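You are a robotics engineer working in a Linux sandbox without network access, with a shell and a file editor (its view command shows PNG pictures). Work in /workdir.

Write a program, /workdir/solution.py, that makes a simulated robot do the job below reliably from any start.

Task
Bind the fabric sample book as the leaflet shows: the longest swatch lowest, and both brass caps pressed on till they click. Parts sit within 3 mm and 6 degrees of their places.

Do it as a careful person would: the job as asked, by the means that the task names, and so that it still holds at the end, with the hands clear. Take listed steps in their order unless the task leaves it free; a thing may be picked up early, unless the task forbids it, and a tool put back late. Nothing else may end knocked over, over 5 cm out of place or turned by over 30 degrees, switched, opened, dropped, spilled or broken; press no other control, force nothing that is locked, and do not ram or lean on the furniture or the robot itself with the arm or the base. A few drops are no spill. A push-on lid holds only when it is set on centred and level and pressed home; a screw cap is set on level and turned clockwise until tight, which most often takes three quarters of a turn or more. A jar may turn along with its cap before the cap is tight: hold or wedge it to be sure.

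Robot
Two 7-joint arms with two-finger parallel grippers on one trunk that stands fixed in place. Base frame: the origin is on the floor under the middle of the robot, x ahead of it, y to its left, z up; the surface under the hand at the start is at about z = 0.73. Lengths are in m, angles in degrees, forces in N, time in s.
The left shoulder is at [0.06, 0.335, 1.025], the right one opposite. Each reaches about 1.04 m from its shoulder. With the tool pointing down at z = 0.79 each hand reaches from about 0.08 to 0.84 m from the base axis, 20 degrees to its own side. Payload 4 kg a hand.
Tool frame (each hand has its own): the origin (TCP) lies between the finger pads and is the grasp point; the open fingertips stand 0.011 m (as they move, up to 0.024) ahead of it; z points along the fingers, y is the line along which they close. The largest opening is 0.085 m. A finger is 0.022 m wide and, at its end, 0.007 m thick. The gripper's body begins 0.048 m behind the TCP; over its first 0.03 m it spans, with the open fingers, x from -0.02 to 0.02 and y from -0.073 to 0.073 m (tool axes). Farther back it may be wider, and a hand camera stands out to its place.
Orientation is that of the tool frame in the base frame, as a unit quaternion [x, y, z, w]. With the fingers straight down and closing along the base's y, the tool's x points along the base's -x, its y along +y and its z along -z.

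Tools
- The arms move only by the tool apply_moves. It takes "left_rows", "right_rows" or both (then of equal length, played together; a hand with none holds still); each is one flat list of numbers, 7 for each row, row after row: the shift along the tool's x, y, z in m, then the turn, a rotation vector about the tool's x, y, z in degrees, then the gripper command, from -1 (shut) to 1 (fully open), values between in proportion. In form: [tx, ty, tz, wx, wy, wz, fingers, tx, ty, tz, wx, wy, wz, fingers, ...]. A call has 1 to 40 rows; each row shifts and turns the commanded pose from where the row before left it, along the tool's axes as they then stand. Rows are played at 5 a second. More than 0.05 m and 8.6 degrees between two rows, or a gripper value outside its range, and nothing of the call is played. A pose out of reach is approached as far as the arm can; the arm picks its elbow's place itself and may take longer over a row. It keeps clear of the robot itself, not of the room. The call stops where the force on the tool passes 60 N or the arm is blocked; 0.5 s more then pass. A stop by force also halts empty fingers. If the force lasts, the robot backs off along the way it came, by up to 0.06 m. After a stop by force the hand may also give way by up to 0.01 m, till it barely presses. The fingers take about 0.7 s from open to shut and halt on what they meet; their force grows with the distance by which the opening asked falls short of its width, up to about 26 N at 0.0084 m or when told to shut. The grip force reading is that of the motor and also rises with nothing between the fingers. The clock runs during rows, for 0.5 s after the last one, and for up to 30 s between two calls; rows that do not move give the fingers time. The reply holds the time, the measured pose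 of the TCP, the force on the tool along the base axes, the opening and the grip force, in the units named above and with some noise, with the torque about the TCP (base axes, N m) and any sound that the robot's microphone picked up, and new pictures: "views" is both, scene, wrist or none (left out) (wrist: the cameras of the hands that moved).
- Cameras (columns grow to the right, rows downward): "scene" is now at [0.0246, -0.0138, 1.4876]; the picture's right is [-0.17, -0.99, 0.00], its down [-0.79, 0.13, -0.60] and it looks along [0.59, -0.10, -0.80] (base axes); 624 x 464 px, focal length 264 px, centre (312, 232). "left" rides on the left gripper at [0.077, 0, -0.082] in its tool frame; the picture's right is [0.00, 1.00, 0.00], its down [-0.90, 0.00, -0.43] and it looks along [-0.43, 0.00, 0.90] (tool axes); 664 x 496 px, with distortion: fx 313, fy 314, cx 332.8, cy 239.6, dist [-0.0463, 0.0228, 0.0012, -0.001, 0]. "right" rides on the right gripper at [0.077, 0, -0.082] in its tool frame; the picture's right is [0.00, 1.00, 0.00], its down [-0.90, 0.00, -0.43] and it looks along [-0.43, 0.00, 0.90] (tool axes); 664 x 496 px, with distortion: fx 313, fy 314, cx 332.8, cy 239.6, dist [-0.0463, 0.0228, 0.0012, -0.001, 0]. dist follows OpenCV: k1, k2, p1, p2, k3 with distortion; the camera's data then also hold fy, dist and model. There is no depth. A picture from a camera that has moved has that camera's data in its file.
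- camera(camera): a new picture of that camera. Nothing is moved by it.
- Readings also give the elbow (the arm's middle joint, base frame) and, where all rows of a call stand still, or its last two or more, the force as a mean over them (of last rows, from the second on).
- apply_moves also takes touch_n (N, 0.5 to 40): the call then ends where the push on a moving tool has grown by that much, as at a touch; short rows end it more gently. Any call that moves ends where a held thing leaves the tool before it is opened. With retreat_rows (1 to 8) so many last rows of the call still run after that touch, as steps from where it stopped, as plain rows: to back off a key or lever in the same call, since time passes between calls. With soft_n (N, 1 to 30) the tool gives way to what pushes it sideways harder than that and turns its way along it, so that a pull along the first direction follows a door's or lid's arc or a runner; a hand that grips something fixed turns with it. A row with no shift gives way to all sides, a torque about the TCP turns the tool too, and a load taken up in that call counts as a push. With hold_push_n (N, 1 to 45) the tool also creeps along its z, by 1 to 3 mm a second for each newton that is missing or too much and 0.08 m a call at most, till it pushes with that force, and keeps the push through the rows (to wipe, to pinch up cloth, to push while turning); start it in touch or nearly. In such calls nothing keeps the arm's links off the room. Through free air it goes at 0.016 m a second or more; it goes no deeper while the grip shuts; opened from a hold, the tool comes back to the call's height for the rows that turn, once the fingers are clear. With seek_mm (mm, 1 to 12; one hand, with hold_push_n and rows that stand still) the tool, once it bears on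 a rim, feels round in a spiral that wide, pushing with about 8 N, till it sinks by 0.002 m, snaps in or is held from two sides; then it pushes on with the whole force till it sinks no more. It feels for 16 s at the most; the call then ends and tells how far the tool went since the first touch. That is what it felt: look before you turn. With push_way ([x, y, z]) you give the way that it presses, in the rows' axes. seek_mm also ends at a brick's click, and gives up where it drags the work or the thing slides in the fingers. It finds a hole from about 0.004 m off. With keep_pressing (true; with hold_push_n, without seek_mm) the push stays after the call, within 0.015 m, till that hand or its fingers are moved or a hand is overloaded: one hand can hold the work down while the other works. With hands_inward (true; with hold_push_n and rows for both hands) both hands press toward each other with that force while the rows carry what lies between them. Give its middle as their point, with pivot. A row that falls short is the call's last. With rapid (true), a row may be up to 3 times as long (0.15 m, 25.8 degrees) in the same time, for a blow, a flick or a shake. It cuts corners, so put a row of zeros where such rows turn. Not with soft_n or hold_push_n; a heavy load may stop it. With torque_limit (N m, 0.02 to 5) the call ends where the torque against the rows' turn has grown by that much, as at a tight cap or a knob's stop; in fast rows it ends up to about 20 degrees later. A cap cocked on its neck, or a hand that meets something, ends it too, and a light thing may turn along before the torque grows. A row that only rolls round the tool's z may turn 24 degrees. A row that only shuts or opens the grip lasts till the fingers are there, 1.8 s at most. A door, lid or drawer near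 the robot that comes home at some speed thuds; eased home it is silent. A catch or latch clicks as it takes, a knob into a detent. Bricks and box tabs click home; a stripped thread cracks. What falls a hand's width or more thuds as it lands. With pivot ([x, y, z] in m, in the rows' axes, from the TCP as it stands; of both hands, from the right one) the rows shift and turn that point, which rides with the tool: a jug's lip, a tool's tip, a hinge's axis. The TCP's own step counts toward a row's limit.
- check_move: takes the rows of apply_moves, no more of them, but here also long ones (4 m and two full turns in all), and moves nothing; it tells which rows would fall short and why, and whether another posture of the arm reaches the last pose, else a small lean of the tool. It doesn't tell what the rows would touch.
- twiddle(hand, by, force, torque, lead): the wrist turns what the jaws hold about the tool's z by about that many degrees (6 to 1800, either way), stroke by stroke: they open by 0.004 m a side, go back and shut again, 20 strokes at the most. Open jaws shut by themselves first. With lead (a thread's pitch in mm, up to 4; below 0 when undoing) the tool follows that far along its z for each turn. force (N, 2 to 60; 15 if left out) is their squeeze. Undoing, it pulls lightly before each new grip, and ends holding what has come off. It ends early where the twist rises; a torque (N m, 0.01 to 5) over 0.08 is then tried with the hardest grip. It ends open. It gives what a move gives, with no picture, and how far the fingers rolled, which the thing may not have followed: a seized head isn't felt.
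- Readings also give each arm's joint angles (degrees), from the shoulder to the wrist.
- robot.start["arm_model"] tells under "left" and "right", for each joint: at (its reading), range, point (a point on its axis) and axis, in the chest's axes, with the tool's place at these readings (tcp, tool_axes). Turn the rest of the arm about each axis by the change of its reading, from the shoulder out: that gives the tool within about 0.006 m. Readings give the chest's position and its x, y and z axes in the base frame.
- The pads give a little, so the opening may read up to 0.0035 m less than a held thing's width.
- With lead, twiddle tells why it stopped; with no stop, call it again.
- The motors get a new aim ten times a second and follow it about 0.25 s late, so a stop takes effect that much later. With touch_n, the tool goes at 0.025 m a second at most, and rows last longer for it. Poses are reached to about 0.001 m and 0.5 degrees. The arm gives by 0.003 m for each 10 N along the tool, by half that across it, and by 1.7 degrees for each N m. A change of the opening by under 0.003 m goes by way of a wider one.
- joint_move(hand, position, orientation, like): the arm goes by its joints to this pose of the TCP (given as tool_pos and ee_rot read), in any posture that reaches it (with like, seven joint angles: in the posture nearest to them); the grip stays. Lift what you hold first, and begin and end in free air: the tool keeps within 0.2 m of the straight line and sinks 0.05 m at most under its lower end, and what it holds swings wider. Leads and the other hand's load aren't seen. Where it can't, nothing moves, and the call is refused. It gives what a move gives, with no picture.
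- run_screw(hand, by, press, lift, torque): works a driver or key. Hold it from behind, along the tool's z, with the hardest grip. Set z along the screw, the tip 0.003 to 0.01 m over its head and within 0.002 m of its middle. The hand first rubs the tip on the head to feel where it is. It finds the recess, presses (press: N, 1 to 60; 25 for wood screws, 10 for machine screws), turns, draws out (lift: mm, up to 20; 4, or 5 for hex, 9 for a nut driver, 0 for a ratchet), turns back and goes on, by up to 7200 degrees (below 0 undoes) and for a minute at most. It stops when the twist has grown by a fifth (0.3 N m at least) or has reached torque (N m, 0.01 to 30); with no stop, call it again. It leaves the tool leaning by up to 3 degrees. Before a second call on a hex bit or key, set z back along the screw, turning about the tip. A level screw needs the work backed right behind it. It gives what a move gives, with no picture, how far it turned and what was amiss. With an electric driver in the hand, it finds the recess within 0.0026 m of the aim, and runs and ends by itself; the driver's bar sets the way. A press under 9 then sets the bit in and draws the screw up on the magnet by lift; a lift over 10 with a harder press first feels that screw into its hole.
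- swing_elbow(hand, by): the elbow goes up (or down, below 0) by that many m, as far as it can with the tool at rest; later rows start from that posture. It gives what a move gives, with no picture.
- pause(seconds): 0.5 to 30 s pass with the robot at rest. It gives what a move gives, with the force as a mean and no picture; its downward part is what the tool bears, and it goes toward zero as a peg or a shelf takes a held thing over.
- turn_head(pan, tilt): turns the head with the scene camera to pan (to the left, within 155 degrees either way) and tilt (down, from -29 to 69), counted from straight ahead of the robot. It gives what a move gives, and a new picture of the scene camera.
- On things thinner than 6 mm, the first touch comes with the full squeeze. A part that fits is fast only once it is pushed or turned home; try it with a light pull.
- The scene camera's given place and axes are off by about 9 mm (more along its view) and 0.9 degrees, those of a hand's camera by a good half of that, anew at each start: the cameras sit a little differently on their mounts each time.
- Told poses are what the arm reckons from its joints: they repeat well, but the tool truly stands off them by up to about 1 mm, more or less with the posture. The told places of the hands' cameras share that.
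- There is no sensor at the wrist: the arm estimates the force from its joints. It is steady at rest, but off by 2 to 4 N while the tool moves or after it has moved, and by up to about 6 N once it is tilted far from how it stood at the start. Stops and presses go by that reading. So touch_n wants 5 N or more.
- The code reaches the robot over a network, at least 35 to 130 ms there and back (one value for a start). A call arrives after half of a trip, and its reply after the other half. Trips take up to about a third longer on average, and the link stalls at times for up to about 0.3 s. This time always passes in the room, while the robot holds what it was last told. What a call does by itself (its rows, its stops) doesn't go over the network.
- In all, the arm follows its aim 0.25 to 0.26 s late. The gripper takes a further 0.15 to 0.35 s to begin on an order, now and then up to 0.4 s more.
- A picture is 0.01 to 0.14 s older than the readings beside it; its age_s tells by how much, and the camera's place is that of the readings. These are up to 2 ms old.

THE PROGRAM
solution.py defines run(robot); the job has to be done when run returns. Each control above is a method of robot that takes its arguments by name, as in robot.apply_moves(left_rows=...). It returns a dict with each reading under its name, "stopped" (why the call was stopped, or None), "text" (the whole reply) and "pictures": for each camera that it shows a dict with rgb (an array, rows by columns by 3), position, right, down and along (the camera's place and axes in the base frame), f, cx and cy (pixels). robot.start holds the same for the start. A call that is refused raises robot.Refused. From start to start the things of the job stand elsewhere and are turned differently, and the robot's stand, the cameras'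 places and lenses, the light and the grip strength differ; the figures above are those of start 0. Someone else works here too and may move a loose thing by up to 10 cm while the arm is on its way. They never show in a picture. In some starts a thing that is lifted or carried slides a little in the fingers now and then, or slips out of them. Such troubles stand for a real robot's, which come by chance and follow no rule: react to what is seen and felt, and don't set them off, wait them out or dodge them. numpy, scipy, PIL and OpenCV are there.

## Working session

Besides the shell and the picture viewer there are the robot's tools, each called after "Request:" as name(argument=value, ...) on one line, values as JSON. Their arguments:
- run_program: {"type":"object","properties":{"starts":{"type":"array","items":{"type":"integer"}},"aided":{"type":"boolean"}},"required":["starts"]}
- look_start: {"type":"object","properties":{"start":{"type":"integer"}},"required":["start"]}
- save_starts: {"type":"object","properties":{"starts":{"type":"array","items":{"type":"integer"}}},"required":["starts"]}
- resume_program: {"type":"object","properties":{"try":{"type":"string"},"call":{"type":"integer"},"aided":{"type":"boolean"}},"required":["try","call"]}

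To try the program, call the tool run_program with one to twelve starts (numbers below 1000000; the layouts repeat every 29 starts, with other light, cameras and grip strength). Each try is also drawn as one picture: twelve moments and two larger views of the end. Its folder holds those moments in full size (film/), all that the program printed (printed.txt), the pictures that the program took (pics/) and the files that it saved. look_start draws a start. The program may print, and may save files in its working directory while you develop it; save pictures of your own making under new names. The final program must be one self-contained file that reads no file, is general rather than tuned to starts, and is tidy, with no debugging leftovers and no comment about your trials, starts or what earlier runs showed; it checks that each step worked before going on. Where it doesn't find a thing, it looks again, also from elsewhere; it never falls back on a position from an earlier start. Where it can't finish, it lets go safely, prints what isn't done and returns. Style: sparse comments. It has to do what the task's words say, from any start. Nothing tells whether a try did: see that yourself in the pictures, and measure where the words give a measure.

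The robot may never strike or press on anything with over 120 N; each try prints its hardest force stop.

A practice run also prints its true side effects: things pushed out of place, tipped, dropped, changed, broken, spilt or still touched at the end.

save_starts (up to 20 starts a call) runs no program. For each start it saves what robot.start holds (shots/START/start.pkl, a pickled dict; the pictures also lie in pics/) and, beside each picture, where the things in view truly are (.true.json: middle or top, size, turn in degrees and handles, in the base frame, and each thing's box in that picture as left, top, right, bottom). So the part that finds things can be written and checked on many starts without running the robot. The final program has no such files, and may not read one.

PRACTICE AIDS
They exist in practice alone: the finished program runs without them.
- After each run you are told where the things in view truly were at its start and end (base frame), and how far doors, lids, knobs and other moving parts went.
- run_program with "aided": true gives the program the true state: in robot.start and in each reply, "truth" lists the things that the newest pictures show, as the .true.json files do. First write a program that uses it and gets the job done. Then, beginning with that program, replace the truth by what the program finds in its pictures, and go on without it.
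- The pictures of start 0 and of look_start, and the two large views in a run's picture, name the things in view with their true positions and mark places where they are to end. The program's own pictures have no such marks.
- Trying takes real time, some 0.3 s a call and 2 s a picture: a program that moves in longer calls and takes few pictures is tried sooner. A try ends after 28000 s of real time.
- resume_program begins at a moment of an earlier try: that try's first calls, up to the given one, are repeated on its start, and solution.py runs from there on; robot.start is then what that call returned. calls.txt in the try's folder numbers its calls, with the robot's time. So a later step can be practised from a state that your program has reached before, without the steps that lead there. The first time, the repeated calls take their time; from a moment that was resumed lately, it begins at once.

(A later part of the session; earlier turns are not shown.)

```bash
cd /workdir && cat src/c_fit.py src/d_find.py
```

```text
# An outline is a function of (pose, view). It gives points in the part's frame and the outward
# directions there in the picture, and whether the edge is one of brass.
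def plate_outline(plate):
    corners = np.array([(plate.front, -plate.half), (plate.front, plate.half),
                        (plate.back, plate.half), (plate.back, -plate.half)])
    if plate is BAR:
        corners -= np.sign(corners) * BAR_ROUNDING

    def line(start, end, z):
        length = np.linalg.norm(end - start)
        along = (end - start) / length
        steps = np.linspace(3 * MM, length - 3 * MM, int(np.clip(length / (3 * MM), 8, 28)))[:, None]
        return np.c_[start + steps * along, np.full(len(steps), z)], np.tile([*along, 0], (len(steps), 1))

    def outline(pose, view):
        eye, pieces = carry(inverse(pose), view.eye), []
        for start, end in zip(corners, np.roll(corners, -1, 0)):
            facing = (eye[:2] - start) @ [end[1] - start[1], start[0] - end[0]] > 0
            pieces.append(line(start, end, plate.low if facing else plate.high))
        if plate.tint is not None:
            pieces.append(line(np.array([-HEADER, plate.half]), np.array([-HEADER, -plate.half]), plate.high))
        # A hole shows by its bore in white card, and by its chamfer in dark wood.
        rim = circle(1.0, 12)
        ring = 4.3 * MM * rim + UP * plate.high if plate is BAR else HOLE_RADIUS * rim + UP * plate.high / 2
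        pieces += [(hole + ring, np.cross(UP, rim)) for hole in HOLES if plate is not BOARD]
        points, along = (np.vstack(part) for part in zip(*pieces))
        step = view.project(carry(pose, points + MM * along)) - view.project(carry(pose, points))
        return points, np.c_[-step[:, 1], step[:, 0]] / np.linalg.norm(step, axis=1)[:, None], False

    return outline


def brass_outline(shape, at=(0, 0, 0)):
    surface = np.vstack([circle(radius, 48) + UP * z for z, radius in shape]) + at
    directions = circle(1.0, 32)[:, :2]

    def outline(pose, view):
        outermost = np.argmax(view.project(carry(pose, surface)) @ directions.T, 0)
        return surface[outermost], directions, True

    return outline


def post_outline(hole):
    whole = brass_outline(POST_SHAPE, hole)

    def outline(pose, view):
        points, normals, _ = whole(pose, view)
        foot, top = view.project(carry(pose, hole + np.outer(POST_SHAPE[[0, -1], 0], UP)))
        keep = normals @ (top - foot) > -0.2 * np.linalg.norm(top - foot) - 1.3
        return points[keep], normals[keep], True

    return outline


Edges = namedtuple("Edges", "view points normals pixels strength brass")


def seek_edges(view, pose, outline, reach):
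    """Looks across the outline for edges; None if it is out of sight."""
    points, normals, brass = outline(pose, view)
    world = carry(pose, points)
    pixels = view.project(world)
    seen = view.read(view.clear, pixels) > 0.99
    if not seen.any():
        return None
    points, normals, pixels = points[seen], normals[seen], pixels[seen]
    span = max(reach / view.pixel_size(world[seen].mean(0)), 2.0)
    steps = np.arange(-int(2 * span) - 3, int(2 * span) + 4) / 2
    lines = pixels[:, None] + steps[None, :, None] * normals[:, None]
    sideways = normals[:, None, ::-1] * [1, -1]
    profile = np.mean([view.read(view.rgb, lines + k * sideways) for k in (-1, 0, 1)], 0)
    change = np.linalg.norm(profile[:, :-4] - profile[:, 4:], axis=2)
    level = np.linalg.norm(profile, axis=2).mean(1) + 25
    if brass:
        # Highlights make edges inside the brass; only those where the brass ends are kept.
        inside = np.maximum.accumulate(view.read(view.brass, lines)[:, ::-1], 1)[:, ::-1]
        inside = np.minimum(inside, inside[:, -1:] + 0.6)
        fall = inside[:, :-4] - inside[:, 4:]
        change = fall * level[:, None] if reach > 2 * MM else change * np.clip(maximum_filter1d(fall, 3) / 0.2, 0, 1)
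    steps = steps[2:-2]
    inner = change[:, 1:-1]
    peaks = np.where((inner >= change[:, :-2]) & (inner >= change[:, 2:]), inner, 0)
    best = np.argmax(np.tanh(peaks / (0.25 * level[:, None])) * np.exp(-0.5 * (steps[1:-1] / span) ** 2), 1)
    rows = np.arange(len(points))
    before, at, after = (change[rows, best + k] for k in range(3))
    offset = steps[best + 1] + np.clip(0.25 * (before - after) / np.minimum(before - 2 * at + after, -1e-6), -0.5, 0.5)
    strength = np.clip((peaks[rows, best] / level - 0.04) / 0.08, 0, 1)
    return Edges(view, points, normals, pixels + offset[:, None] * normals, strength, brass)


def nudged(pose, change):
    moved = pose.copy()
    moved[:3, :3] = Rotation.from_rotvec(change[3:]).as_matrix() @ pose[:3, :3]
    moved[:3, 3] += change[:3]
    return moved


def slack(level, height, tilt, yaw):
    """How far a guessed pose may be off, in mm and degrees."""
    return np.r_[np.array([level, level, height]) * MM, np.radians([tilt, tilt, yaw])]


Fit = namedtuple("Fit", "pose score count")


def misses_at(edges, pose):
    return ((edges.view.project(carry(pose, edges.points)) - edges.pixels) * edges.normals).sum(1)


def support_at(edges, pose):
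    """For each point of an outline, how well the picture bears it out."""
    view, pixel = edges.view, edges.view.pixel_size(pose[:3, 3])
    near = np.abs(misses_at(edges, pose)) < max((0.9 if edges.brass else 0.6) * MM / pixel, 1.0)
    support = near * (edges.strength > 0.25)
    if not edges.brass:
        return support
    # Brass in its own shadow has no edge in brightness, but still one in colour.
    across = np.array([-2.0, -1.0, 2.0])[:, None, None] * max(MM / pixel, 1.3) * edges.normals
    values = view.read(view.brass, view.project(carry(pose, edges.points)) + across)
    return np.maximum(support, 0.6 * (values[:2].max(0) - values[2] > 0.2))


def fit(outlines, guess, views, sigma, reaches=(4, 2.5, 1.5, 1)):
    """Lays the outlines on the edges in the views. The score is the share of points that lie on one."""
    change = np.zeros(6)
    for reach in reaches:
        trials = [nudged(guess, change + 1e-5 * axis) for axis in np.eye(7, 6)]
        found = [seek_edges(view, trials[6], outline, reach * MM) for view in views for outline in outlines]
        found = [edges for edges in found if edges]
        if sum(len(edges.points) for edges in found) < 8:
            return Fit(guess, 0.0, 0)
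        strength = np.concatenate([edges.strength for edges in found])
        misses = np.hstack([[misses_at(edges, trial) for trial in trials] for edges in found])
        miss, slope = misses[6], (misses[:6] - misses[6]).T / 1e-5
        pixel, step = views[0].pixel_size(trials[6][:3, 3]), np.zeros(6)
        for share in (1.0, 0.6, 0.4, 0.3, 0.3):
            scale = max(share * reach * MM / pixel, 0.6)
            weight = strength / (1 + ((miss + slope @ step) / scale) ** 2) ** 2
            step = -np.linalg.solve(slope.T @ (weight[:, None] * slope) + np.diag(sigma ** -2.0),
                                    slope.T @ (weight * miss) + change / sigma ** 2)
        change = change + step
    pose = nudged(guess, change)
    return Fit(pose, float(np.concatenate([support_at(edges, pose) for edges in found]).mean()), len(strength))


def hole_pixel(view, point):
    """The middle of the dark hole near this point of a header, or None."""
    pixel, radius = view.project(point), HOLE_RADIUS / view.pixel_size(point)
    steps = np.arange(-2.0, 2.01, 0.1) * radius
    offsets = np.stack(np.meshgrid(steps, steps), -1)
    distance = np.linalg.norm(offsets, axis=2) / radius
    for _ in range(3):
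        if view.read(view.clear, pixel + offsets).min() < 0.99:
            return None
        light = view.read(view.rgb, pixel + offsets).mean(2)
        white, dark = np.median(light[distance > 1.6]), np.percentile(light[distance < 1.0], 60)
        if dark > 0.8 * white:
            return None
        weight = np.clip((0.88 * white - light) / (0.88 * white - dark), 0, 1) * (distance < 1.7)
        pixel = pixel + (weight[..., None] * offsets).sum((0, 1)) / weight.sum()
    return pixel


def card_colours(view, pose):
    card = np.vstack([grid((-9, 9), (-20, -12, -4, 4, 12, 20), [4.5]), grid([0], (-6, 0, 6), [4.5])])
    return view.look_up(view.colour, carry(pose, card * MM))


def cloth_colours(view, pose):
    """The colours of lengthwise strips of the fabric next to the header."""
    points = carry(pose, grid(np.arange(-40, -17, 2.2), np.arange(-18, 19, 3), [4.5]) * MM).reshape(-1, 13, 3)
    pixels = view.project(points)
    colours, seen = view.read(view.colour, pixels), view.read(view.clear, pixels) > 0.99
    return np.array([np.median(colours[seen[:, k], k], 0) for k in range(13) if seen[:, k].sum() > 3])


def is_even(view, pose):
    """Whether a plain card and a plain cloth lie where the pose says; shadows may fall on them."""
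    card, cloth = card_colours(view, pose), cloth_colours(view, pose)
    if len(card) < 8 or len(cloth) < 5 or np.ptp(np.percentile(card.mean(1), (10, 90))) > 0.55:
        return False
    return all(np.percentile(np.ptp(colours - np.median(colours, 0), axis=1), 85) < 0.17 for colours in (card, cloth))


def tint_names(view, pose):
    """The swatches whose tint comes into question at this pose, the likeliest first."""
    card, cloth = card_colours(view, pose), cloth_colours(view, pose)
    if len(card) < 4 or len(cloth) < 3:
        return []
    misses = np.median(cloth, 0) - np.median(card, 0) - np.array([plate.tint for plate in SWATCHES])
    shade = misses.mean(1)
    misses = np.hypot(np.linalg.norm(misses - shade[:, None], axis=1), 0.4 * shade)
    return [SWATCHES[index] for index in np.argsort(misses) if misses[index] < min(0.6, 1.6 * misses.min())]


def ends_there(view, pose, plate):
    """Whether the fabric ends at the plate's length; None if that place is out of sight."""
    line = grid([plate.back], np.linspace(-0.02, 0.02, 11), [plate.high / 2])
    inside, outside = (view.project(carry(pose, line + [step, 0, 0])) for step in (4.5 * MM, -4.5 * MM))
    seen = np.minimum(view.read(view.clear, inside), view.read(view.clear, outside)) > 0.99
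    if seen.sum() < 6:
        return None
    inside, outside = view.read(view.colour, inside)[seen], view.read(view.colour, outside)[seen]
    return np.median(np.abs(inside - outside).max(1)) > 0.13


def hole_pairs(view, table):
    """Points on the lines of sight to two dark holes that may belong to one header."""
    plan = Plan(view, table + REST_HEIGHT + 2 * MM, MM)
    light = cv2.GaussianBlur(plan.colour.mean(2), (0, 0), 1.0)
    ring = plan.ring(light, 7 * MM, 12)
    score = (1.5 * ring.min(0) - 0.5 * ring.max(0) - light) * cv2.erode(plan.clear, np.ones((11, 11), np.uint8))
    holes = []
    for point, _ in plan.peaks(score, 0.08, 9 * MM, 60):
        pixel = hole_pixel(view, point)
        if pixel is not None:
            slope = (view.project(point + MM * np.eye(3)[:2]) - view.project(point)).T
            holes.append(point + MM * np.r_[np.linalg.solve(slope, pixel - view.project(point)), 0])
    return [pair for pair in itertools.combinations(holes, 2) if 0.5 < np.linalg.norm(pair[0] - pair[1]) / HOLE_PITCH < 1.5]


def header_poses(view, table, pair, roll, pitch):
    """The poses with this roll and pitch whose holes lie on the two lines of sight."""
    heights = table + np.arange(-0.02, 0.075, 0.5 * MM)[:, None]
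    rise = HOLE_PITCH / 2 * np.sin(np.radians(roll))
    one, other = view.raised(pair[0], heights + rise), view.raised(pair[1], heights - rise)
    misses = np.abs(np.linalg.norm(one - other, axis=1) - HOLE_PITCH)
    best = np.argmin(np.maximum(misses, 0.025 * HOLE_PITCH) + 1e-4 * np.abs(heights[:, 0] - pair[0][2]))
    if misses[best] > 0.03 * HOLE_PITCH:
        return []
    yaw = np.degrees(np.arctan2(*(one - other)[best, 1::-1])) - 90
    pose = frame((one + other)[best] / 2, turn=Rotation.from_euler("ZXY", [yaw, roll, pitch], degrees=True))
    return [pose @ frame(-UP * 2 * MM, turn) for turn in (0, 180)]


def dark_rectangles(view, plate, height, most=6):
    """Poses at which the plate's outline lies on edges that are darker inside, best first."""
    cell = 1.5 * MM
    plan = Plan(view, height, cell)
    light = cv2.GaussianBlur(plan.colour[..., 1], (0, 0), 0.7)
    clear = cv2.erode(plan.clear, np.ones((5, 5), np.uint8)).astype(np.float32)
    slopes = [cv2.Sobel(light, cv2.CV_32F, *order, scale=0.25) for order in ((1, 0), (0, 1))]
    length, width = (plate.front - plate.back) / cell, 2 * plate.half / cell
    size = light.shape[::-1]
    best, best_yaw = np.zeros_like(light), np.zeros_like(light)
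    for yaw in np.arange(0, 180, 2.0 if plate is BOARD else 5.0):
        turn = cv2.getRotationMatrix2D((size[0] / 2, size[1] / 2), yaw, 1.0)
        cos, sin = np.cos(np.radians(yaw)), np.sin(np.radians(yaw))
        seen = cv2.warpAffine(clear, turn, size)
        sides = []
        for slope, axis, half, box in ((cos * slopes[0] + sin * slopes[1], 1, length / 2, (1, int(width - 3) | 1)),
                                       (cos * slopes[1] - sin * slopes[0], 0, width / 2, (int(length - 3) | 1, 1))):
            slope = cv2.warpAffine(slope.astype(np.float32), turn, size)
            for sign in (1, -1):
                edge = np.clip(sign * slope / 0.15, -0.5, 1) * seen + 0.25 * (1 - seen)
                edge = cv2.dilate(cv2.blur(edge, box), np.ones((3, 3), np.uint8))
                sides.append(np.roll(edge, -sign * int(round(half)), axis))
        score = cv2.warpAffine(0.6 * np.mean(sides, 0) + 0.4 * np.min(sides, 0), turn, size, flags=cv2.WARP_INVERSE_MAP)
        best_yaw[score > best] = yaw
        best = np.maximum(best, score)
    poses = []
    for point, _ in plan.peaks(cv2.GaussianBlur(best, (0, 0), 0.8), 0.3, 15 * MM, most):
        column, row = np.round((point[:2] - plan.corner) / cell).astype(int)
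        poses.append(frame(point - UP * plate.high, best_yaw[row, column]))
    return poses


def walnut_share(view, pose, plate):
    """The share of the plate that has the dull red-brown of the board and the bar; the board's middle may be covered."""
    rim = plate.half - 4 * MM
    shares = []
    for ys in [(-rim, rim)] + [(-5 * MM, 5 * MM)] * (plate is BAR):
        points = grid(np.linspace(plate.back + 4 * MM, plate.front - 4 * MM, 9), ys, [plate.high])
        red, yellow = -np.diff(view.look_up(view.colour, carry(pose, points)) - view.white, axis=1).T
        if len(red) > 3:
            shares.append(np.mean((red - yellow > 0.03) & (red - yellow < 0.35) & (red > 0.1) & (red < 0.6)))
    return min(shares, default=0.0)


def cap_colours(view, pose):
    inside = np.vstack([circle(radius * MM, 12) + UP * z * MM for radius in (0, 2, 4, 5.5) for z in (3, 6, 9, 11)])
    return view.look_up(view.colour, carry(pose, inside)) - view.white


def is_brass(view, pose):
    """Tells a real cap from the paler ones drawn on the leaflet."""
    colours = cap_colours(view, pose)
    return len(colours) > 20 and np.percentile(colours[:, 1] - colours[:, 2], 90) > 0.78


def is_glossy(view, pose):
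    """Tells a cap from a patch of yellow cloth."""
    light = cap_colours(view, pose).mean(1)
    return len(light) > 20 and np.ptp(np.percentile(light, (5, 95))) > 0.42


def shows_bore(view, pose):
    """From -1 to 1: whether the dark bore is there, if a cap at this pose turns its mouth to the camera."""
    facing = -pose[:3, 2] @ (view.eye - pose[:3, 3]) / np.linalg.norm(view.eye - pose[:3, 3])
    bore, rim = (view.look_up(view.colour, carry(pose, circle(radius * MM, 12))) for radius in (1.6, 5.5))
    if facing < 0.3 or min(len(bore), len(rim)) < 9:
        return 0.0
    return float(np.clip((np.percentile(rim[:, 0], 25) - np.percentile(bore[:, 0], 25)) / 0.12 - 1, -1, 1))


def cap_guesses(view, table):
    """Places of brass blobs of a cap's size that stand free."""
    plan = Plan(view, table + 8 * MM, 1.5 * MM)
    filled = cv2.morphologyEx(plan.brass, cv2.MORPH_CLOSE, np.ones((5, 5), np.uint8))
    core = cv2.GaussianBlur(np.minimum(filled, np.median(plan.brass) + 0.7), (0, 0), 3.0)
    around = np.sort(plan.ring(cv2.GaussianBlur(plan.brass, (0, 0), 1.0), 15 * MM, 16), 0)[-4]
    score = (core - around) * cv2.erode(plan.clear, np.ones((9, 9), np.uint8))
    return [(point - UP * 8 * MM, value) for point, value in plan.peaks(score, 0.2, 18 * MM, 8)]
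```

```bash
cd /workdir && cat src/e_know.py src/f_hand.py
```

```text
def outline_of(part):
    return brass_outline(CAP_SHAPE) if part is CAP else plate_outline(part)


def looks_like(view, pose, part):
    """Whether the colours at this pose may be the part's."""
    if part in SWATCHES:
        return part in tint_names(view, pose)
    return part is CAP or walnut_share(view, pose, part) > 0.55


def is_right_length(view, pose, part):
    """A swatch whose end is hidden has to be plain from its tint."""
    if part not in SWATCHES:
        return True
    ends = ends_there(view, pose, part)
    return tint_names(view, pose) == [part] if ends is None else ends


def refit(view, part, guesses, sigma, known=False):
    """The best fit of the part near one of the guesses, or None. The earlier guesses are the likelier."""
    best, needed = None, 0.55
    for guess, reaches in [(guesses[0], (1.5, 1, 1))] + [(guess, (4, 2.5, 1.5, 1)) for guess in guesses]:
        found = fit([outline_of(part)], guess, [view], sigma, reaches)
        if found.score > needed and found.count > 15 \
                and (known or looks_like(view, found.pose, part) and is_right_length(view, found.pose, part)):
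            best, needed = found, found.score + 0.04
            if best.score > 0.9:
                break
    return best


def see_swatches(view, table):
    """All swatches in the view that lie about level, as (part, fit)."""
    found = []
    for pair in hole_pairs(view, table):
        fits = [(plate, refit(view, plate, [pose], slack(3, 5, 3, 3)))
                for pose in header_poses(view, table, pair, 0, 0) if is_even(view, pose) for plate in tint_names(view, pose)]
        fits = [(plate, result) for plate, result in fits if result and result.score > 0.7]
        found += sorted(fits, key=lambda item: item[1].score ** 2 * item[1].count)[-1:]
    return found


def likeliest(view, part, guesses, table, sigma):
    """The best fit from the most promising of many guesses."""
    guesses = [pose for pose in guesses if carry(pose, corners_of(part))[:, 2].min() > table - 8 * MM
               and looks_like(view, pose, part)]
    rough = sorted((fit([outline_of(part)], pose, [view], sigma, (4, 2)) for pose in guesses), key=lambda result: -result.score)
    return refit(view, part, [result.pose for result in rough[:5]], sigma) if rough else None


def see_fallen_swatch(view, table, plate):
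    """The swatch, at whatever slant it lies, or None."""
    slants = list(itertools.product(range(-72, 73, 12), range(-36, 37, 12)))
    guesses = [pose for pair in hole_pairs(view, table) for slant in slants for pose in header_poses(view, table, pair, *slant)]
    found = likeliest(view, plate, [pose for pose in guesses if is_even(view, pose)], table, slack(3, 4, 6, 4))
    return found if found and found.score > 0.7 else None


def see_bar(view, table):
    """The bar, or None. Its shadow may draw a first guess aside, and a slant shows only faintly."""
    guesses = [pose @ frame(shift) for pose in dark_rectangles(view, BAR, table + REST_HEIGHT + BAR.high / 2)
               if walnut_share(view, pose, BAR) > 0.3 for shift in grid(*[(0, -0.006, 0.006)] * 2, [BAR.high / 2])]
    found = likeliest(view, BAR, guesses, table, slack(3, 6, 0.5, 4))
    if not found or found.score < 0.7:
        turns = [frame(turn=Rotation.from_rotvec(slant, degrees=True)) for slant in circle(20, 8)]
        slanted = likeliest(view, BAR, [pose @ turn for pose in guesses for turn in turns], table, slack(3, 6, 5, 4))
        if slanted and slanted.score > (found.score + 0.15 if found else 0.7):
            found = slanted
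    return found if found and found.score > 0.6 and found.count > 28 else None


def fit_posts(view, board, capped=()):
    """The board's pose from its two posts, or None."""
    seat = UP * sum(part.high for part in LAYERS)
    outlines = [brass_outline(CAP_SHAPE, hole + seat) if index in capped else post_outline(hole)
                for index, hole in enumerate(HOLES)]
    for shift in sorted(grid(*[(0, -0.005, 0.005)] * 2, [0]), key=np.linalg.norm):
        result = fit(outlines, shifted(board, shift), [view], slack(3, 0.3, 0.1, 3))
        if result.score > 0.7 and result.count > 24:
            return result
    return None


def see_boards(view, table, capped=()):
    found = []
    for pose in dark_rectangles(view, BOARD, table - BOARD.low, 3):
        for turn in (0, 180):
            guess = pose @ frame(yaw=turn) @ frame((-(BOARD.front + BOARD.back) / 2, 0, 0))
            result = fit([plate_outline(BOARD)], guess, [view], slack(3, 1, 0.3, 2))
            if result.score > 0.45 and result.count > 45 and looks_like(view, result.pose, BOARD):
                posts = fit_posts(view, result.pose, capped)
                if posts:
                    found.append(Fit(frame(posts.pose[:3, 3], yaw_of(result.pose)), result.score, result.count))
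    return found


def cap_poses(middle):
    """The ways in which a cap may lie: upright, upside down, or on its side."""
    turns = [(0, 0), (0, 180)] + [(yaw, -90) for yaw in range(0, 360, 30)]
    return [frame(middle, turn=Rotation.from_euler("ZY", turn, degrees=True)) @ frame(-UP * CAP.high / 2) for turn in turns]


def see_caps(view, table, any_way=False):
    caps = []
    for point, _ in cap_guesses(view, table):
        if is_brass(view, frame(point)):
            found = refit(view, CAP, [frame(point)], slack(3, 0.5, 1, 1))
            if any_way and not (found and found.score > 0.9):
                found = likeliest(view, CAP, cap_poses(middle_of(CAP, frame(point))), table, slack(3, 8, 3, 10))
            if found and found.score > 0.77 and found.count > 20 and is_brass(view, found.pose):
                caps.append(found)
    return caps


def crossing(lines):
    """The point where most of these lines of sight, each an eye and a point, meet; or None."""
    eyes = np.array([eye for eye, _ in lines])
    ways = np.array([(point - eye) / np.linalg.norm(point - eye) for eye, point in lines])
    across = np.eye(3) - ways[:, :, None] * ways[:, None]
    point = np.linalg.lstsq(across.sum(0), np.einsum("nij,nj->i", across, eyes), rcond=None)[0]
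    misses = np.linalg.norm(np.einsum("nij,nj->ni", across, point - eyes), axis=1)
    if misses.max() < 3.5 * MM:
        return point
    return crossing([line for line, miss in zip(lines, misses) if miss < misses.max()]) if len(lines) > 2 else None


def see_strayed_cap(views, near, table):
    """The pose of the cap near this point, from views of several sides; or None."""
    def merit(pose):
        fits = [fit([outline_of(CAP)], pose, [view], slack(2, 0.5, 1, 2), (2.5, 1.2, 1)) for view in views]
        return np.mean([found.score + 0.3 * shows_bore(view, found.pose) for view, found in zip(views, fits)])

    lines = []
    for view in views:
        points = [view.raised(point + UP * 8 * MM, near[2]) for point, _ in cap_guesses(view, table) if is_brass(view, frame(point))]
        points = sorted((point for point in points if np.linalg.norm(point - near) < 0.03), key=lambda p: np.linalg.norm(p - near))
        lines += [(view.eye, point) for point in points[:1]]
    middle = crossing(lines) if len(lines) > 1 else None
    if middle is None or not -2 * MM < middle[2] - table < CLEAR_HEIGHT:
        return None
    poses = [fit([outline_of(CAP)], pose, views, slack(3, 4, 8, 10), (3, 2, 1.5, 1.5)).pose
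             for sunk in (0, 5 * MM) for pose in cap_poses(middle - UP * sunk)]
    best = max(poses, key=merit)
    if merit(best) < 0.75 or not any(is_glossy(view, best) for view in views):
        return None
    return best if tilt_of(best) > 10 else frame(middle_of(CAP, best) - UP * CAP.high / 2)


def see_leaflet(view, table, near):
    """How far ahead the white leaflet's foot stands, looking on from this point of the wooden table; or None."""
    for x in near[0] + np.arange(0.012, 0.08, MM):
        line = grid([x], near[1] + np.linspace(-0.12, 0.12, 25), [table])
        yellow = view.look_up(view.brass, line) - view.white[1] + view.white[2]
        if len(yellow) < 12:
            return None
        if np.median(yellow) < 0.13:
            return x
    return None


def rests_under(homes):
    """The rests and their ribs as solids, from the poses of the layers that lie on them."""
    solids, left = [], dict(homes)
    while left:
        pose = next(iter(left.values()))
        mates = {part: inverse(pose) @ place for part, place in left.items() if abs((inverse(pose) @ place)[1, 3]) < 1.5 * ROW_PITCH}
        ends = np.vstack([carry(place, grid((part.back, part.front), [0], [0])) for part, place in mates.items()])
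        rest = pose @ frame((ends.min(0) + ends.max(0)) * [0.5, 0.5, 0])
        solids += [(REST, rest)] + [(RIBS, rest @ frame([0, side * ROW_PITCH / 2, 0])) for side in (1, -1)]
        left = {part: place for part, place in left.items() if part not in mates}
    return solids


def steadied(view, part, found, likely, tilt):
    """The fit at the likely pose's height, unless the free one is clearly better: depth shows only faintly."""
    steady = fit([outline_of(part)], likely, [view], slack(3, 0.02, tilt, 2), (2.5, 1.5, 1))
    return steady if steady.score > found.score - 0.08 else found


def levelled(view, part, found, levels):
    """The fit's pose without its small errors, if the part lies flat on one of these levels."""
    height = min(levels, key=lambda level: abs(level - found.pose[2, 3]))
    flat, above = frame(view.raised(found.pose[:3, 3], height), yaw_of(found.pose)), found.pose[2, 3] - height
    if tilt_of(found.pose) > 4 or abs(above) > 7 * MM:
        return found.pose
    if above < 3 * MM or (part is BAR and steadied(view, part, found, flat, 0.02) is not found):
        return flat
    return found.pose


class Trouble(Exception):
    """A step did not work out."""


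class Stuck(Trouble):
    """An arm fell short of its goal."""


def attitude(heading, lean, roll=0.0):
    """Fingers down and leaning toward the heading; the camera is on the heading's side."""
    return Rotation.from_euler("ZYX", [heading, -lean, 180 + roll], degrees=True)


class Hand:
    def __init__(self, robot, side):
        self.robot, self.side = robot, side
        self.outward = 1 if side == "left" else -1
        self.shoulder = np.array([0.06, 0.335 * self.outward, robot.start["chest position"][2]])
        self.note(robot.start)
        self.load, self.held = None, None
        self.opening = self.width
        self.posture = self.joints[:6] + [0.0]
        self.mount, self.white, self.table = np.zeros(6), np.zeros(3), NOMINAL_TABLE
        self.camera = inverse(self.pose) @ self.view(robot.start).pose
        self.heard, self.lag = [], 0.0

    def note(self, reply):
        self.pose = frame(reply[self.side + "_tool_pos"], turn=Rotation.from_quat(reply[self.side + "_ee_rot"]))
        self.width = reply[self.side + "_gripper_width"]
        self.joints = [float(angle) for angle in reply[self.side + "_joint angles"]]

    def angles(self, pose):
        """Heading, lean and roll, with the heading counted within the wrist's range."""
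        heading, pitch, roll = (rotation(pose) * attitude(0, 0).inv()).as_euler("ZYX", degrees=True)
        middle = -35 * self.outward
        return np.array([middle + wrap(heading - middle), -pitch, roll])

    def strain(self, pose):
        """Zero for a pose within easy reach, over 1 for one out of reach."""
        stretch = np.linalg.norm(carry(pose, [0, 0, -0.3095]) - self.shoulder)
        twist = abs(self.angles(pose)[0] + 35 * self.outward)
        return max(0.0, (stretch - 0.68) / 0.045, (0.36 - stretch) / 0.06, (twist - 140) / 25)

    def lowest(self, pose):
        """The height of the lowest corner of the fingers and of their load."""
        width = min(self.opening, self.width)
        points = grid((-0.011, 0.011), (-width / 2 - 0.007, width / 2 + 0.007), [finger_reach(width)])
        if self.load:
            points = np.vstack([points, carry(self.held, corners_of(self.load))])
        return carry(pose, points)[:, 2].min()

    def call(self, control, **arguments):
        try:
            reply = control(**arguments)
        except self.robot.Refused as refusal:
            raise Trouble(f"a move was refused: {refusal}") from refusal
        self.note(reply)
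        self.heard += re.findall(r"snap|click|pop", " ".join(re.findall(r"heard:.*", reply["text"])))
        if self.load and not self.grips(self.load):
            name, self.load = self.load.name, None
            raise Trouble(f"the {name} slipped out of the fingers")
        return reply

    def order(self, rows):
        fingers = np.clip(2 * self.opening / 0.085 - 1, -1, 1)
        return {self.side + "_rows": [float(value) for row in rows for value in (*row, fingers)]}

    def play(self, rows, **options):
        """Plays the rows and tells whether they were stopped."""
        return any(self.call(self.robot.apply_moves, **self.order(rows[first:first + 40]), **options)["stopped"]
                   for first in range(0, len(rows), 40))

    def grips(self, part):
        return self.width > max(2 * part.half - 3 * MM, 0.008)

    def rows_to(self, goal, stride, turn):
        aim = shifted(self.pose, -UP * self.lag)
        start, end = self.angles(aim), self.angles(goal)
        count = int(max(gap(aim, goal) / stride, np.abs(end - start).sum() / turn)) + 1
        way = [frame(aim[:3, 3] + share * (goal - aim)[:3, 3], turn=attitude(*(start + share * (end - start))))
               for share in np.linspace(0, 1, count + 1)]
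        steps = [inverse(before) @ after for before, after in zip(way, way[1:])]
        return [np.r_[step[:3, 3], np.degrees(rotation(step).as_rotvec())] for step in steps]

    def reaches(self, goal):
        """Whether the arm gets there from its present posture."""
        text = self.robot.check_move(**self.order(self.rows_to(goal, 0.08, 20)))["text"]
        return all(float(way) < 5 * MM and float(turn) < 4 for way, turn in re.findall(r"short by ([\d.]+) m and ([\d.]+) deg", text))

    def step(self, goal, stride=0.04, wait=1, **options):
        rows, self.lag = self.rows_to(goal, stride, 8), 0.0
        return self.play(rows + [np.zeros(6)] * wait, **options)

    def move(self, goal, within=4 * MM, stride=0.04):
        """Goes to the pose through free air, and corrects until it is there."""
        for _ in range(4):
            stopped = self.step(goal, stride)
            if not stopped and gap(self.pose, goal) < within and angle_between(self.pose, goal) < within / MM:
                return
            if stopped:
                break
        if gap(self.pose, goal) > 5 * MM or angle_between(self.pose, goal) > 4:
            raise Stuck(f"the {self.side} arm did not get where it should")

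    def feel(self, goal, force=6):
        """Goes down toward the pose until it touches; gives how far it stayed short."""
        stopped = self.step(goal, 0.02, 0, touch_n=force)
        short = self.pose[2, 3] - goal[2, 3]
        self.lag = short if short > 1 * MM and not stopped else 0.0
        return short

    def wriggle(self):
        rim = np.vstack([np.zeros(3), circle(1.2 * MM, 6), [1.2 * MM, 0, 0], np.zeros(3)])
        self.play([np.r_[step, 0, 0, 0] for step in np.diff(rim, axis=0) @ self.pose[:3, :3]])

    def press(self, force):
        down = self.pose[:3, :3].T @ -UP
        self.play([np.zeros(6)] * 10, hold_push_n=force, push_way=[float(value) for value in down])

    def set_fingers(self, opening):
        self.opening = opening
        self.play([np.zeros(6)])

    def let_go(self, opening):
        self.load = None
        self.set_fingers(opening)

    def above(self, pose):
        """The pose, raised if need be till the fingers and their load clear the posts."""
        return shifted(pose, UP * max(self.table + CLEAR_HEIGHT - self.lowest(pose), 0))

    def rise(self):
        if gap(self.above(self.pose), self.pose) > 3 * MM:
            self.move(self.above(self.pose), stride=0.02)

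    def travel(self, goal, opening=None, within=4 * MM):
        """Goes over the goal at a clear height, from an easy posture if need be."""
        self.rise()
        self.opening = self.opening if opening is None else opening
        goal, wrist_flipped = self.above(goal), self.joints[5] * np.sign(self.posture[5]) < -25
        if wrist_flipped or not self.reaches(goal):
            self.unwind()
            if not self.reaches(goal):
                raise Stuck(f"the {self.side} arm cannot reach that far")
        self.move(goal, within)

    def home(self):
        return frame([0.42, 0.40 * self.outward, self.table + 0.24], turn=attitude(0, 20))

    def park(self):
        if gap(self.pose, self.home()) > 0.02 or angle_between(self.pose, self.home()) > 10:
            self.travel(self.home(), within=0.01)

    def unwind(self):
        home = self.home()
        self.step(shifted(self.pose, UP * max(home[2, 3] - self.pose[2, 3], 0)))
        self.call(self.robot.joint_move, hand=self.side, position=home[:3, 3].tolist(),
                  orientation=rotation(home).as_quat().tolist(), like=self.posture)

    def viewpoint(self, target, distance, heading, lean):
        """The tool's pose from which the camera looks at the target."""
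        pose = frame(turn=attitude(heading, lean))
        return shifted(pose, target - carry(pose @ self.camera, [0, 0, distance]))

    def view(self, reply):
        return View(reply["pictures"][self.side], self.pose, self.width + (5 * MM if self.load else 0), self.mount, self.white)

    def look(self):
        return self.view(self.robot.camera(camera=self.side))

    def look_from(self, pose, opening):
        """The view from this pose, or None if the arm does not get there."""
        with contextlib.suppress(Stuck):
            if self.strain(pose) < 1:
                self.travel(pose, opening)
                return self.look()
        return None


Sight = namedtuple("Sight", "view pose pixels white")


def sight_headers(view, table):
    """The headers that the view shows from steeply above, with the pixels of their holes."""
    sights = []
    for _, found in see_swatches(view, table):
        pixels = [hole_pixel(view, hole) for hole in carry(found.pose, HOLES + UP * SWATCHES[0].high)]
        steep = view.eye[2] - table > np.linalg.norm((view.eye - found.pose[:3, 3])[:2])
        if steep and all(pixel is not None for pixel in pixels):
            sights.append(Sight(view, found.pose, np.array(pixels), np.median(card_colours(view, found.pose), 0)))
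    return sights


def calibrate(sights, table, doubt):
    """The camera's true mount, its white and the table's height, from headers seen in several views."""
    sightings, places = [], []
    for view, pose, pixels, _ in sights:
        same = [index for index, place in enumerate(places) if gap(place, pose) < 0.03 and angle_between(place, pose) < 20]
        places += [] if same else [pose]
        sightings.append((view, same[0] if same else len(places) - 1, pixels))
    if len(sightings) < len(places) + 8:
        return None

    def misses(trial):
        holes = [carry(frame([x, y, trial[6] + REST_HEIGHT + SWATCHES[0].high], np.degrees(yaw)), HOLES)
                 for x, y, yaw in trial[7:].reshape(-1, 3)]
        seen = [view.project(holes[index], view.mounted(trial[:6])) - pixels for view, index, pixels in sightings]
        return np.r_[np.ravel(seen), 0.3 * trial[:6] / slack(8, 8, 1, 1), 0.3 * (trial[6] - table) / doubt]

    values = np.r_[np.zeros(6), table, np.ravel([[*pose[:2, 3], np.radians(yaw_of(pose))] for pose in places])]
    for loss in ("soft_l1", "cauchy"):
        result = least_squares(misses, values, loss=loss, f_scale=0.5, x_scale="jac", max_nfev=30)
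        values = result.x
    if np.percentile(np.abs(result.fun), 75) > 0.7:
        return None
    return values[:6], np.median([sight.white for sight in sights], 0), values[6]
```

```bash
cd /workdir && cat src/g_plan.py
```

```text
Grasp = namedtuple("Grasp", "hand part lying tool opening")


def hold(part, lean, back, depth):
    """The tool's pose in the part's frame: gripping that far behind its origin, and that far under it."""
    sin, cos = np.sin(np.radians(lean)), np.cos(np.radians(lean))
    lead = np.sign(sin) * min(17 * MM * abs(sin), 11 * MM * cos - 3.5 * MM)
    tip = frame([lead - back, 0, 11 * MM * abs(sin) - depth], turn=attitude(0, lean))
    return tip @ frame([0, 0, -finger_reach(2 * part.half)])


def rim_points(part, pose):
    """Points along the part's upper rim."""
    if part is CAP:
        return carry(pose, corners_of(CAP))
    xs, ys = np.linspace(part.back, part.front, 30), np.linspace(-part.half, part.half, 12)
    return carry(pose, np.vstack([grid(xs, ys[[0, -1]], [part.high]), grid(xs[[0, -1]], ys, [part.high])]))


def clearance(tool, opening, closed, obstacles):
    """How near the hand comes to the obstacles as it goes down to the pose and closes."""
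    near = obstacles[np.linalg.norm((obstacles - tool[:3, 3])[:, :2], axis=1) < 0.18]
    swept = np.vstack([near - UP * rise * MM for rise in (0, 5, 11, 19, 30, 45)] + [tool[:3, 3] - UP])
    x, y, z = carry(inverse(tool), swept).T
    back = finger_reach(closed) - z
    half, thick = (np.interp(back, FINGER[:, 0], FINGER[:, k]) for k in (1, 2))
    fingers = np.max([np.abs(x) - half, np.abs(y) - opening / 2 - thick, closed / 2 - np.abs(y), -back], 0)
    body = np.max([np.abs(x) - 0.022, np.abs(y) - 0.073, z + 0.048], 0)
    wrist = np.maximum(np.hypot(x, y) - 0.045, z + 0.078)
    camera = np.linalg.norm([x - 0.077, y, z + 0.092], axis=0) - 0.033
    return float(np.min([fingers, body, wrist, camera]))


def crowding(tool, opening, closed, obstacles):
    room = clearance(tool, opening, closed, obstacles)
    return max(5 * MM - room, 0) / (1.5 * MM) + 5 * (room < 0) if room > -2.5 * MM else np.inf


def effort(hand, tool, tried=()):
    """A cost for the pose: low within easy reach of this arm, high where a grip has failed."""
    strain, heading = hand.strain(tool), hand.angles(tool)[0]
    failures = sum(gap(tool, other) < 8 * MM and angle_between(tool, other) < 30 for other in tried)
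    return 3 * strain ** 2 + abs(heading) / 300 + abs(tool[1, 3] - hand.shoulder[1]) + 1.5 * failures if strain < 1 else np.inf


def roomiest(options, openings, obstacles):
    """Of options that are a cost, a grasp and more, the best once its room is counted."""
    best, least = None, 25.0
    for cost, grasp, *more in sorted(options, key=lambda option: option[0]):
        for rank, opening in enumerate(openings):
            if cost + 0.5 * rank < least:
                total = cost + 0.5 * rank + crowding(grasp.tool, opening, 2 * grasp.part.half, obstacles)
                if total < least:
                    best, least = (grasp._replace(opening=opening), *more), total
    if best is None:
        raise Trouble("it lies where no arm can take it")
    return best


def grasp_choices(part):
    """The turns about the vertical, the grip places and the openings that suit a part."""
    if part is CAP:
        return range(-180, 180, 20), [0.0], [30 * MM, 24 * MM]
    openings = 2 * part.half + np.array([16, 10, 6]) * MM
    if part is BAR:
        return (0, 180), [0.0], openings
    return [0], np.arange(15 * MM, 0.8 * -part.back, 10 * MM), openings


def choose_grasp(hands, part, lying, depth, seat, obstacles, tried):
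    """The arm and grip that reach both the part and its seat, with the most room."""
    turns, backs, openings = grasp_choices(part)
    # A shallow grip on a swatch holds best with the fingers nearly upright, near its middle.
    best_lean, best_back = (10, -0.4 * (part.front + part.back)) if part in SWATCHES and depth < 0 else (20, backs[0])
    tips = grid((-0.011, 0.011), (-part.half - 0.012, part.half + 0.012), [finger_reach(2 * part.half)])
    options = []
    for hand, lean, back, turn in itertools.product(hands, (20, 27, 13, 34, 6, 41, 0), backs, turns):
        pose, grip = lying @ frame(yaw=turn), hold(part, lean, back, depth)
        tool = pose @ grip
        tool = shifted(tool, UP * max(hand.table + 0.7 * MM - carry(tool, tips)[:, 2].min(), 0))
        cost = (effort(hand, tool, tried) + 3 * hand.strain(seat @ grip) ** 2 + abs(lean - best_lean) / 14
                + abs(back - best_back) / 0.04 + max(abs(hand.angles(tool)[1] - 20) - 25, 0) / 5)
        if hand.strain(seat @ grip) < 1:
            options.append((cost, Grasp(hand, part, pose, tool, None)))
    return roomiest(options, openings, obstacles)[0]


def choose_turnover(hands, lying, places, obstacles, tried):
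    """A grip on a strayed cap, and the pose to let it go in at a free place, a step nearer to upright.

    A cap falls onto the nearest of its flat poses. One on its side is easiest to stand up with its mouth ahead.
    """
    mouth, middle = -lying[:3, 2], middle_of(CAP, lying)
    on_side = abs(mouth[2]) < 0.7
    footing = frame(middle - UP * CAP.half, np.degrees(np.arctan2(mouth[1], mouth[0])))
    options = []
    for hand in hands:
        releases = [frame(place[:3, 3] + UP * 9 * MM, turn=attitude(heading, lean)) @ frame([0, 0, -0.021])
                    for place in places for heading in range(-180, 180, 30) for lean in range(-28, 60, 7)]
        costs = np.array([effort(hand, tool) + max(abs(hand.angles(tool)[1] - 12) - 25, 0) / 15 for tool in releases])
        costs += [crowding(tool, 22 * MM, 0, obstacles) if cost < np.inf else 0 for tool, cost in zip(releases, costs)]
        turns = np.array(releases)[:, :3, :3]
        for lean, turn, back, depth in itertools.product(range(-21, 50, 7), range(0, 360, 90 if on_side else 20),
                                                         np.array([0, 4, -4]) * MM, np.array([-1, -9.5]) * MM):
            if depth < -CAP.half and on_side and turn % 180 == 0:
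                continue
            tool = footing @ frame(yaw=turn) @ hold(CAP, lean, back, depth)
            ahead, _, rise = (turns @ (tool[:3, :3].T @ mouth)).T
            slant = np.degrees(np.arcsin(np.clip(rise, -1, 1)))
            totals = costs + np.select([slant < -64, np.abs(slant) > 26], [(slant + 90) / 20, np.inf],
                                       np.abs(slant) / 20 + 4.5 + 2 * (1 - ahead))
            best = np.argmin(totals)
            cost = totals[best] + effort(hand, tool, tried) + abs(lean - 14) / 30 + abs(back) / 0.006 - depth / 0.004
            pose = frame(turn=rotation(releases[best])) @ inverse(tool) @ lying
            pose = shifted(pose, carry(releases[best], [0, 0, 0.021]) - middle_of(CAP, pose))
            options.append((cost, Grasp(hand, CAP, lying, tool, None), pose))
    return roomiest(options, grasp_choices(CAP)[2], obstacles)
```

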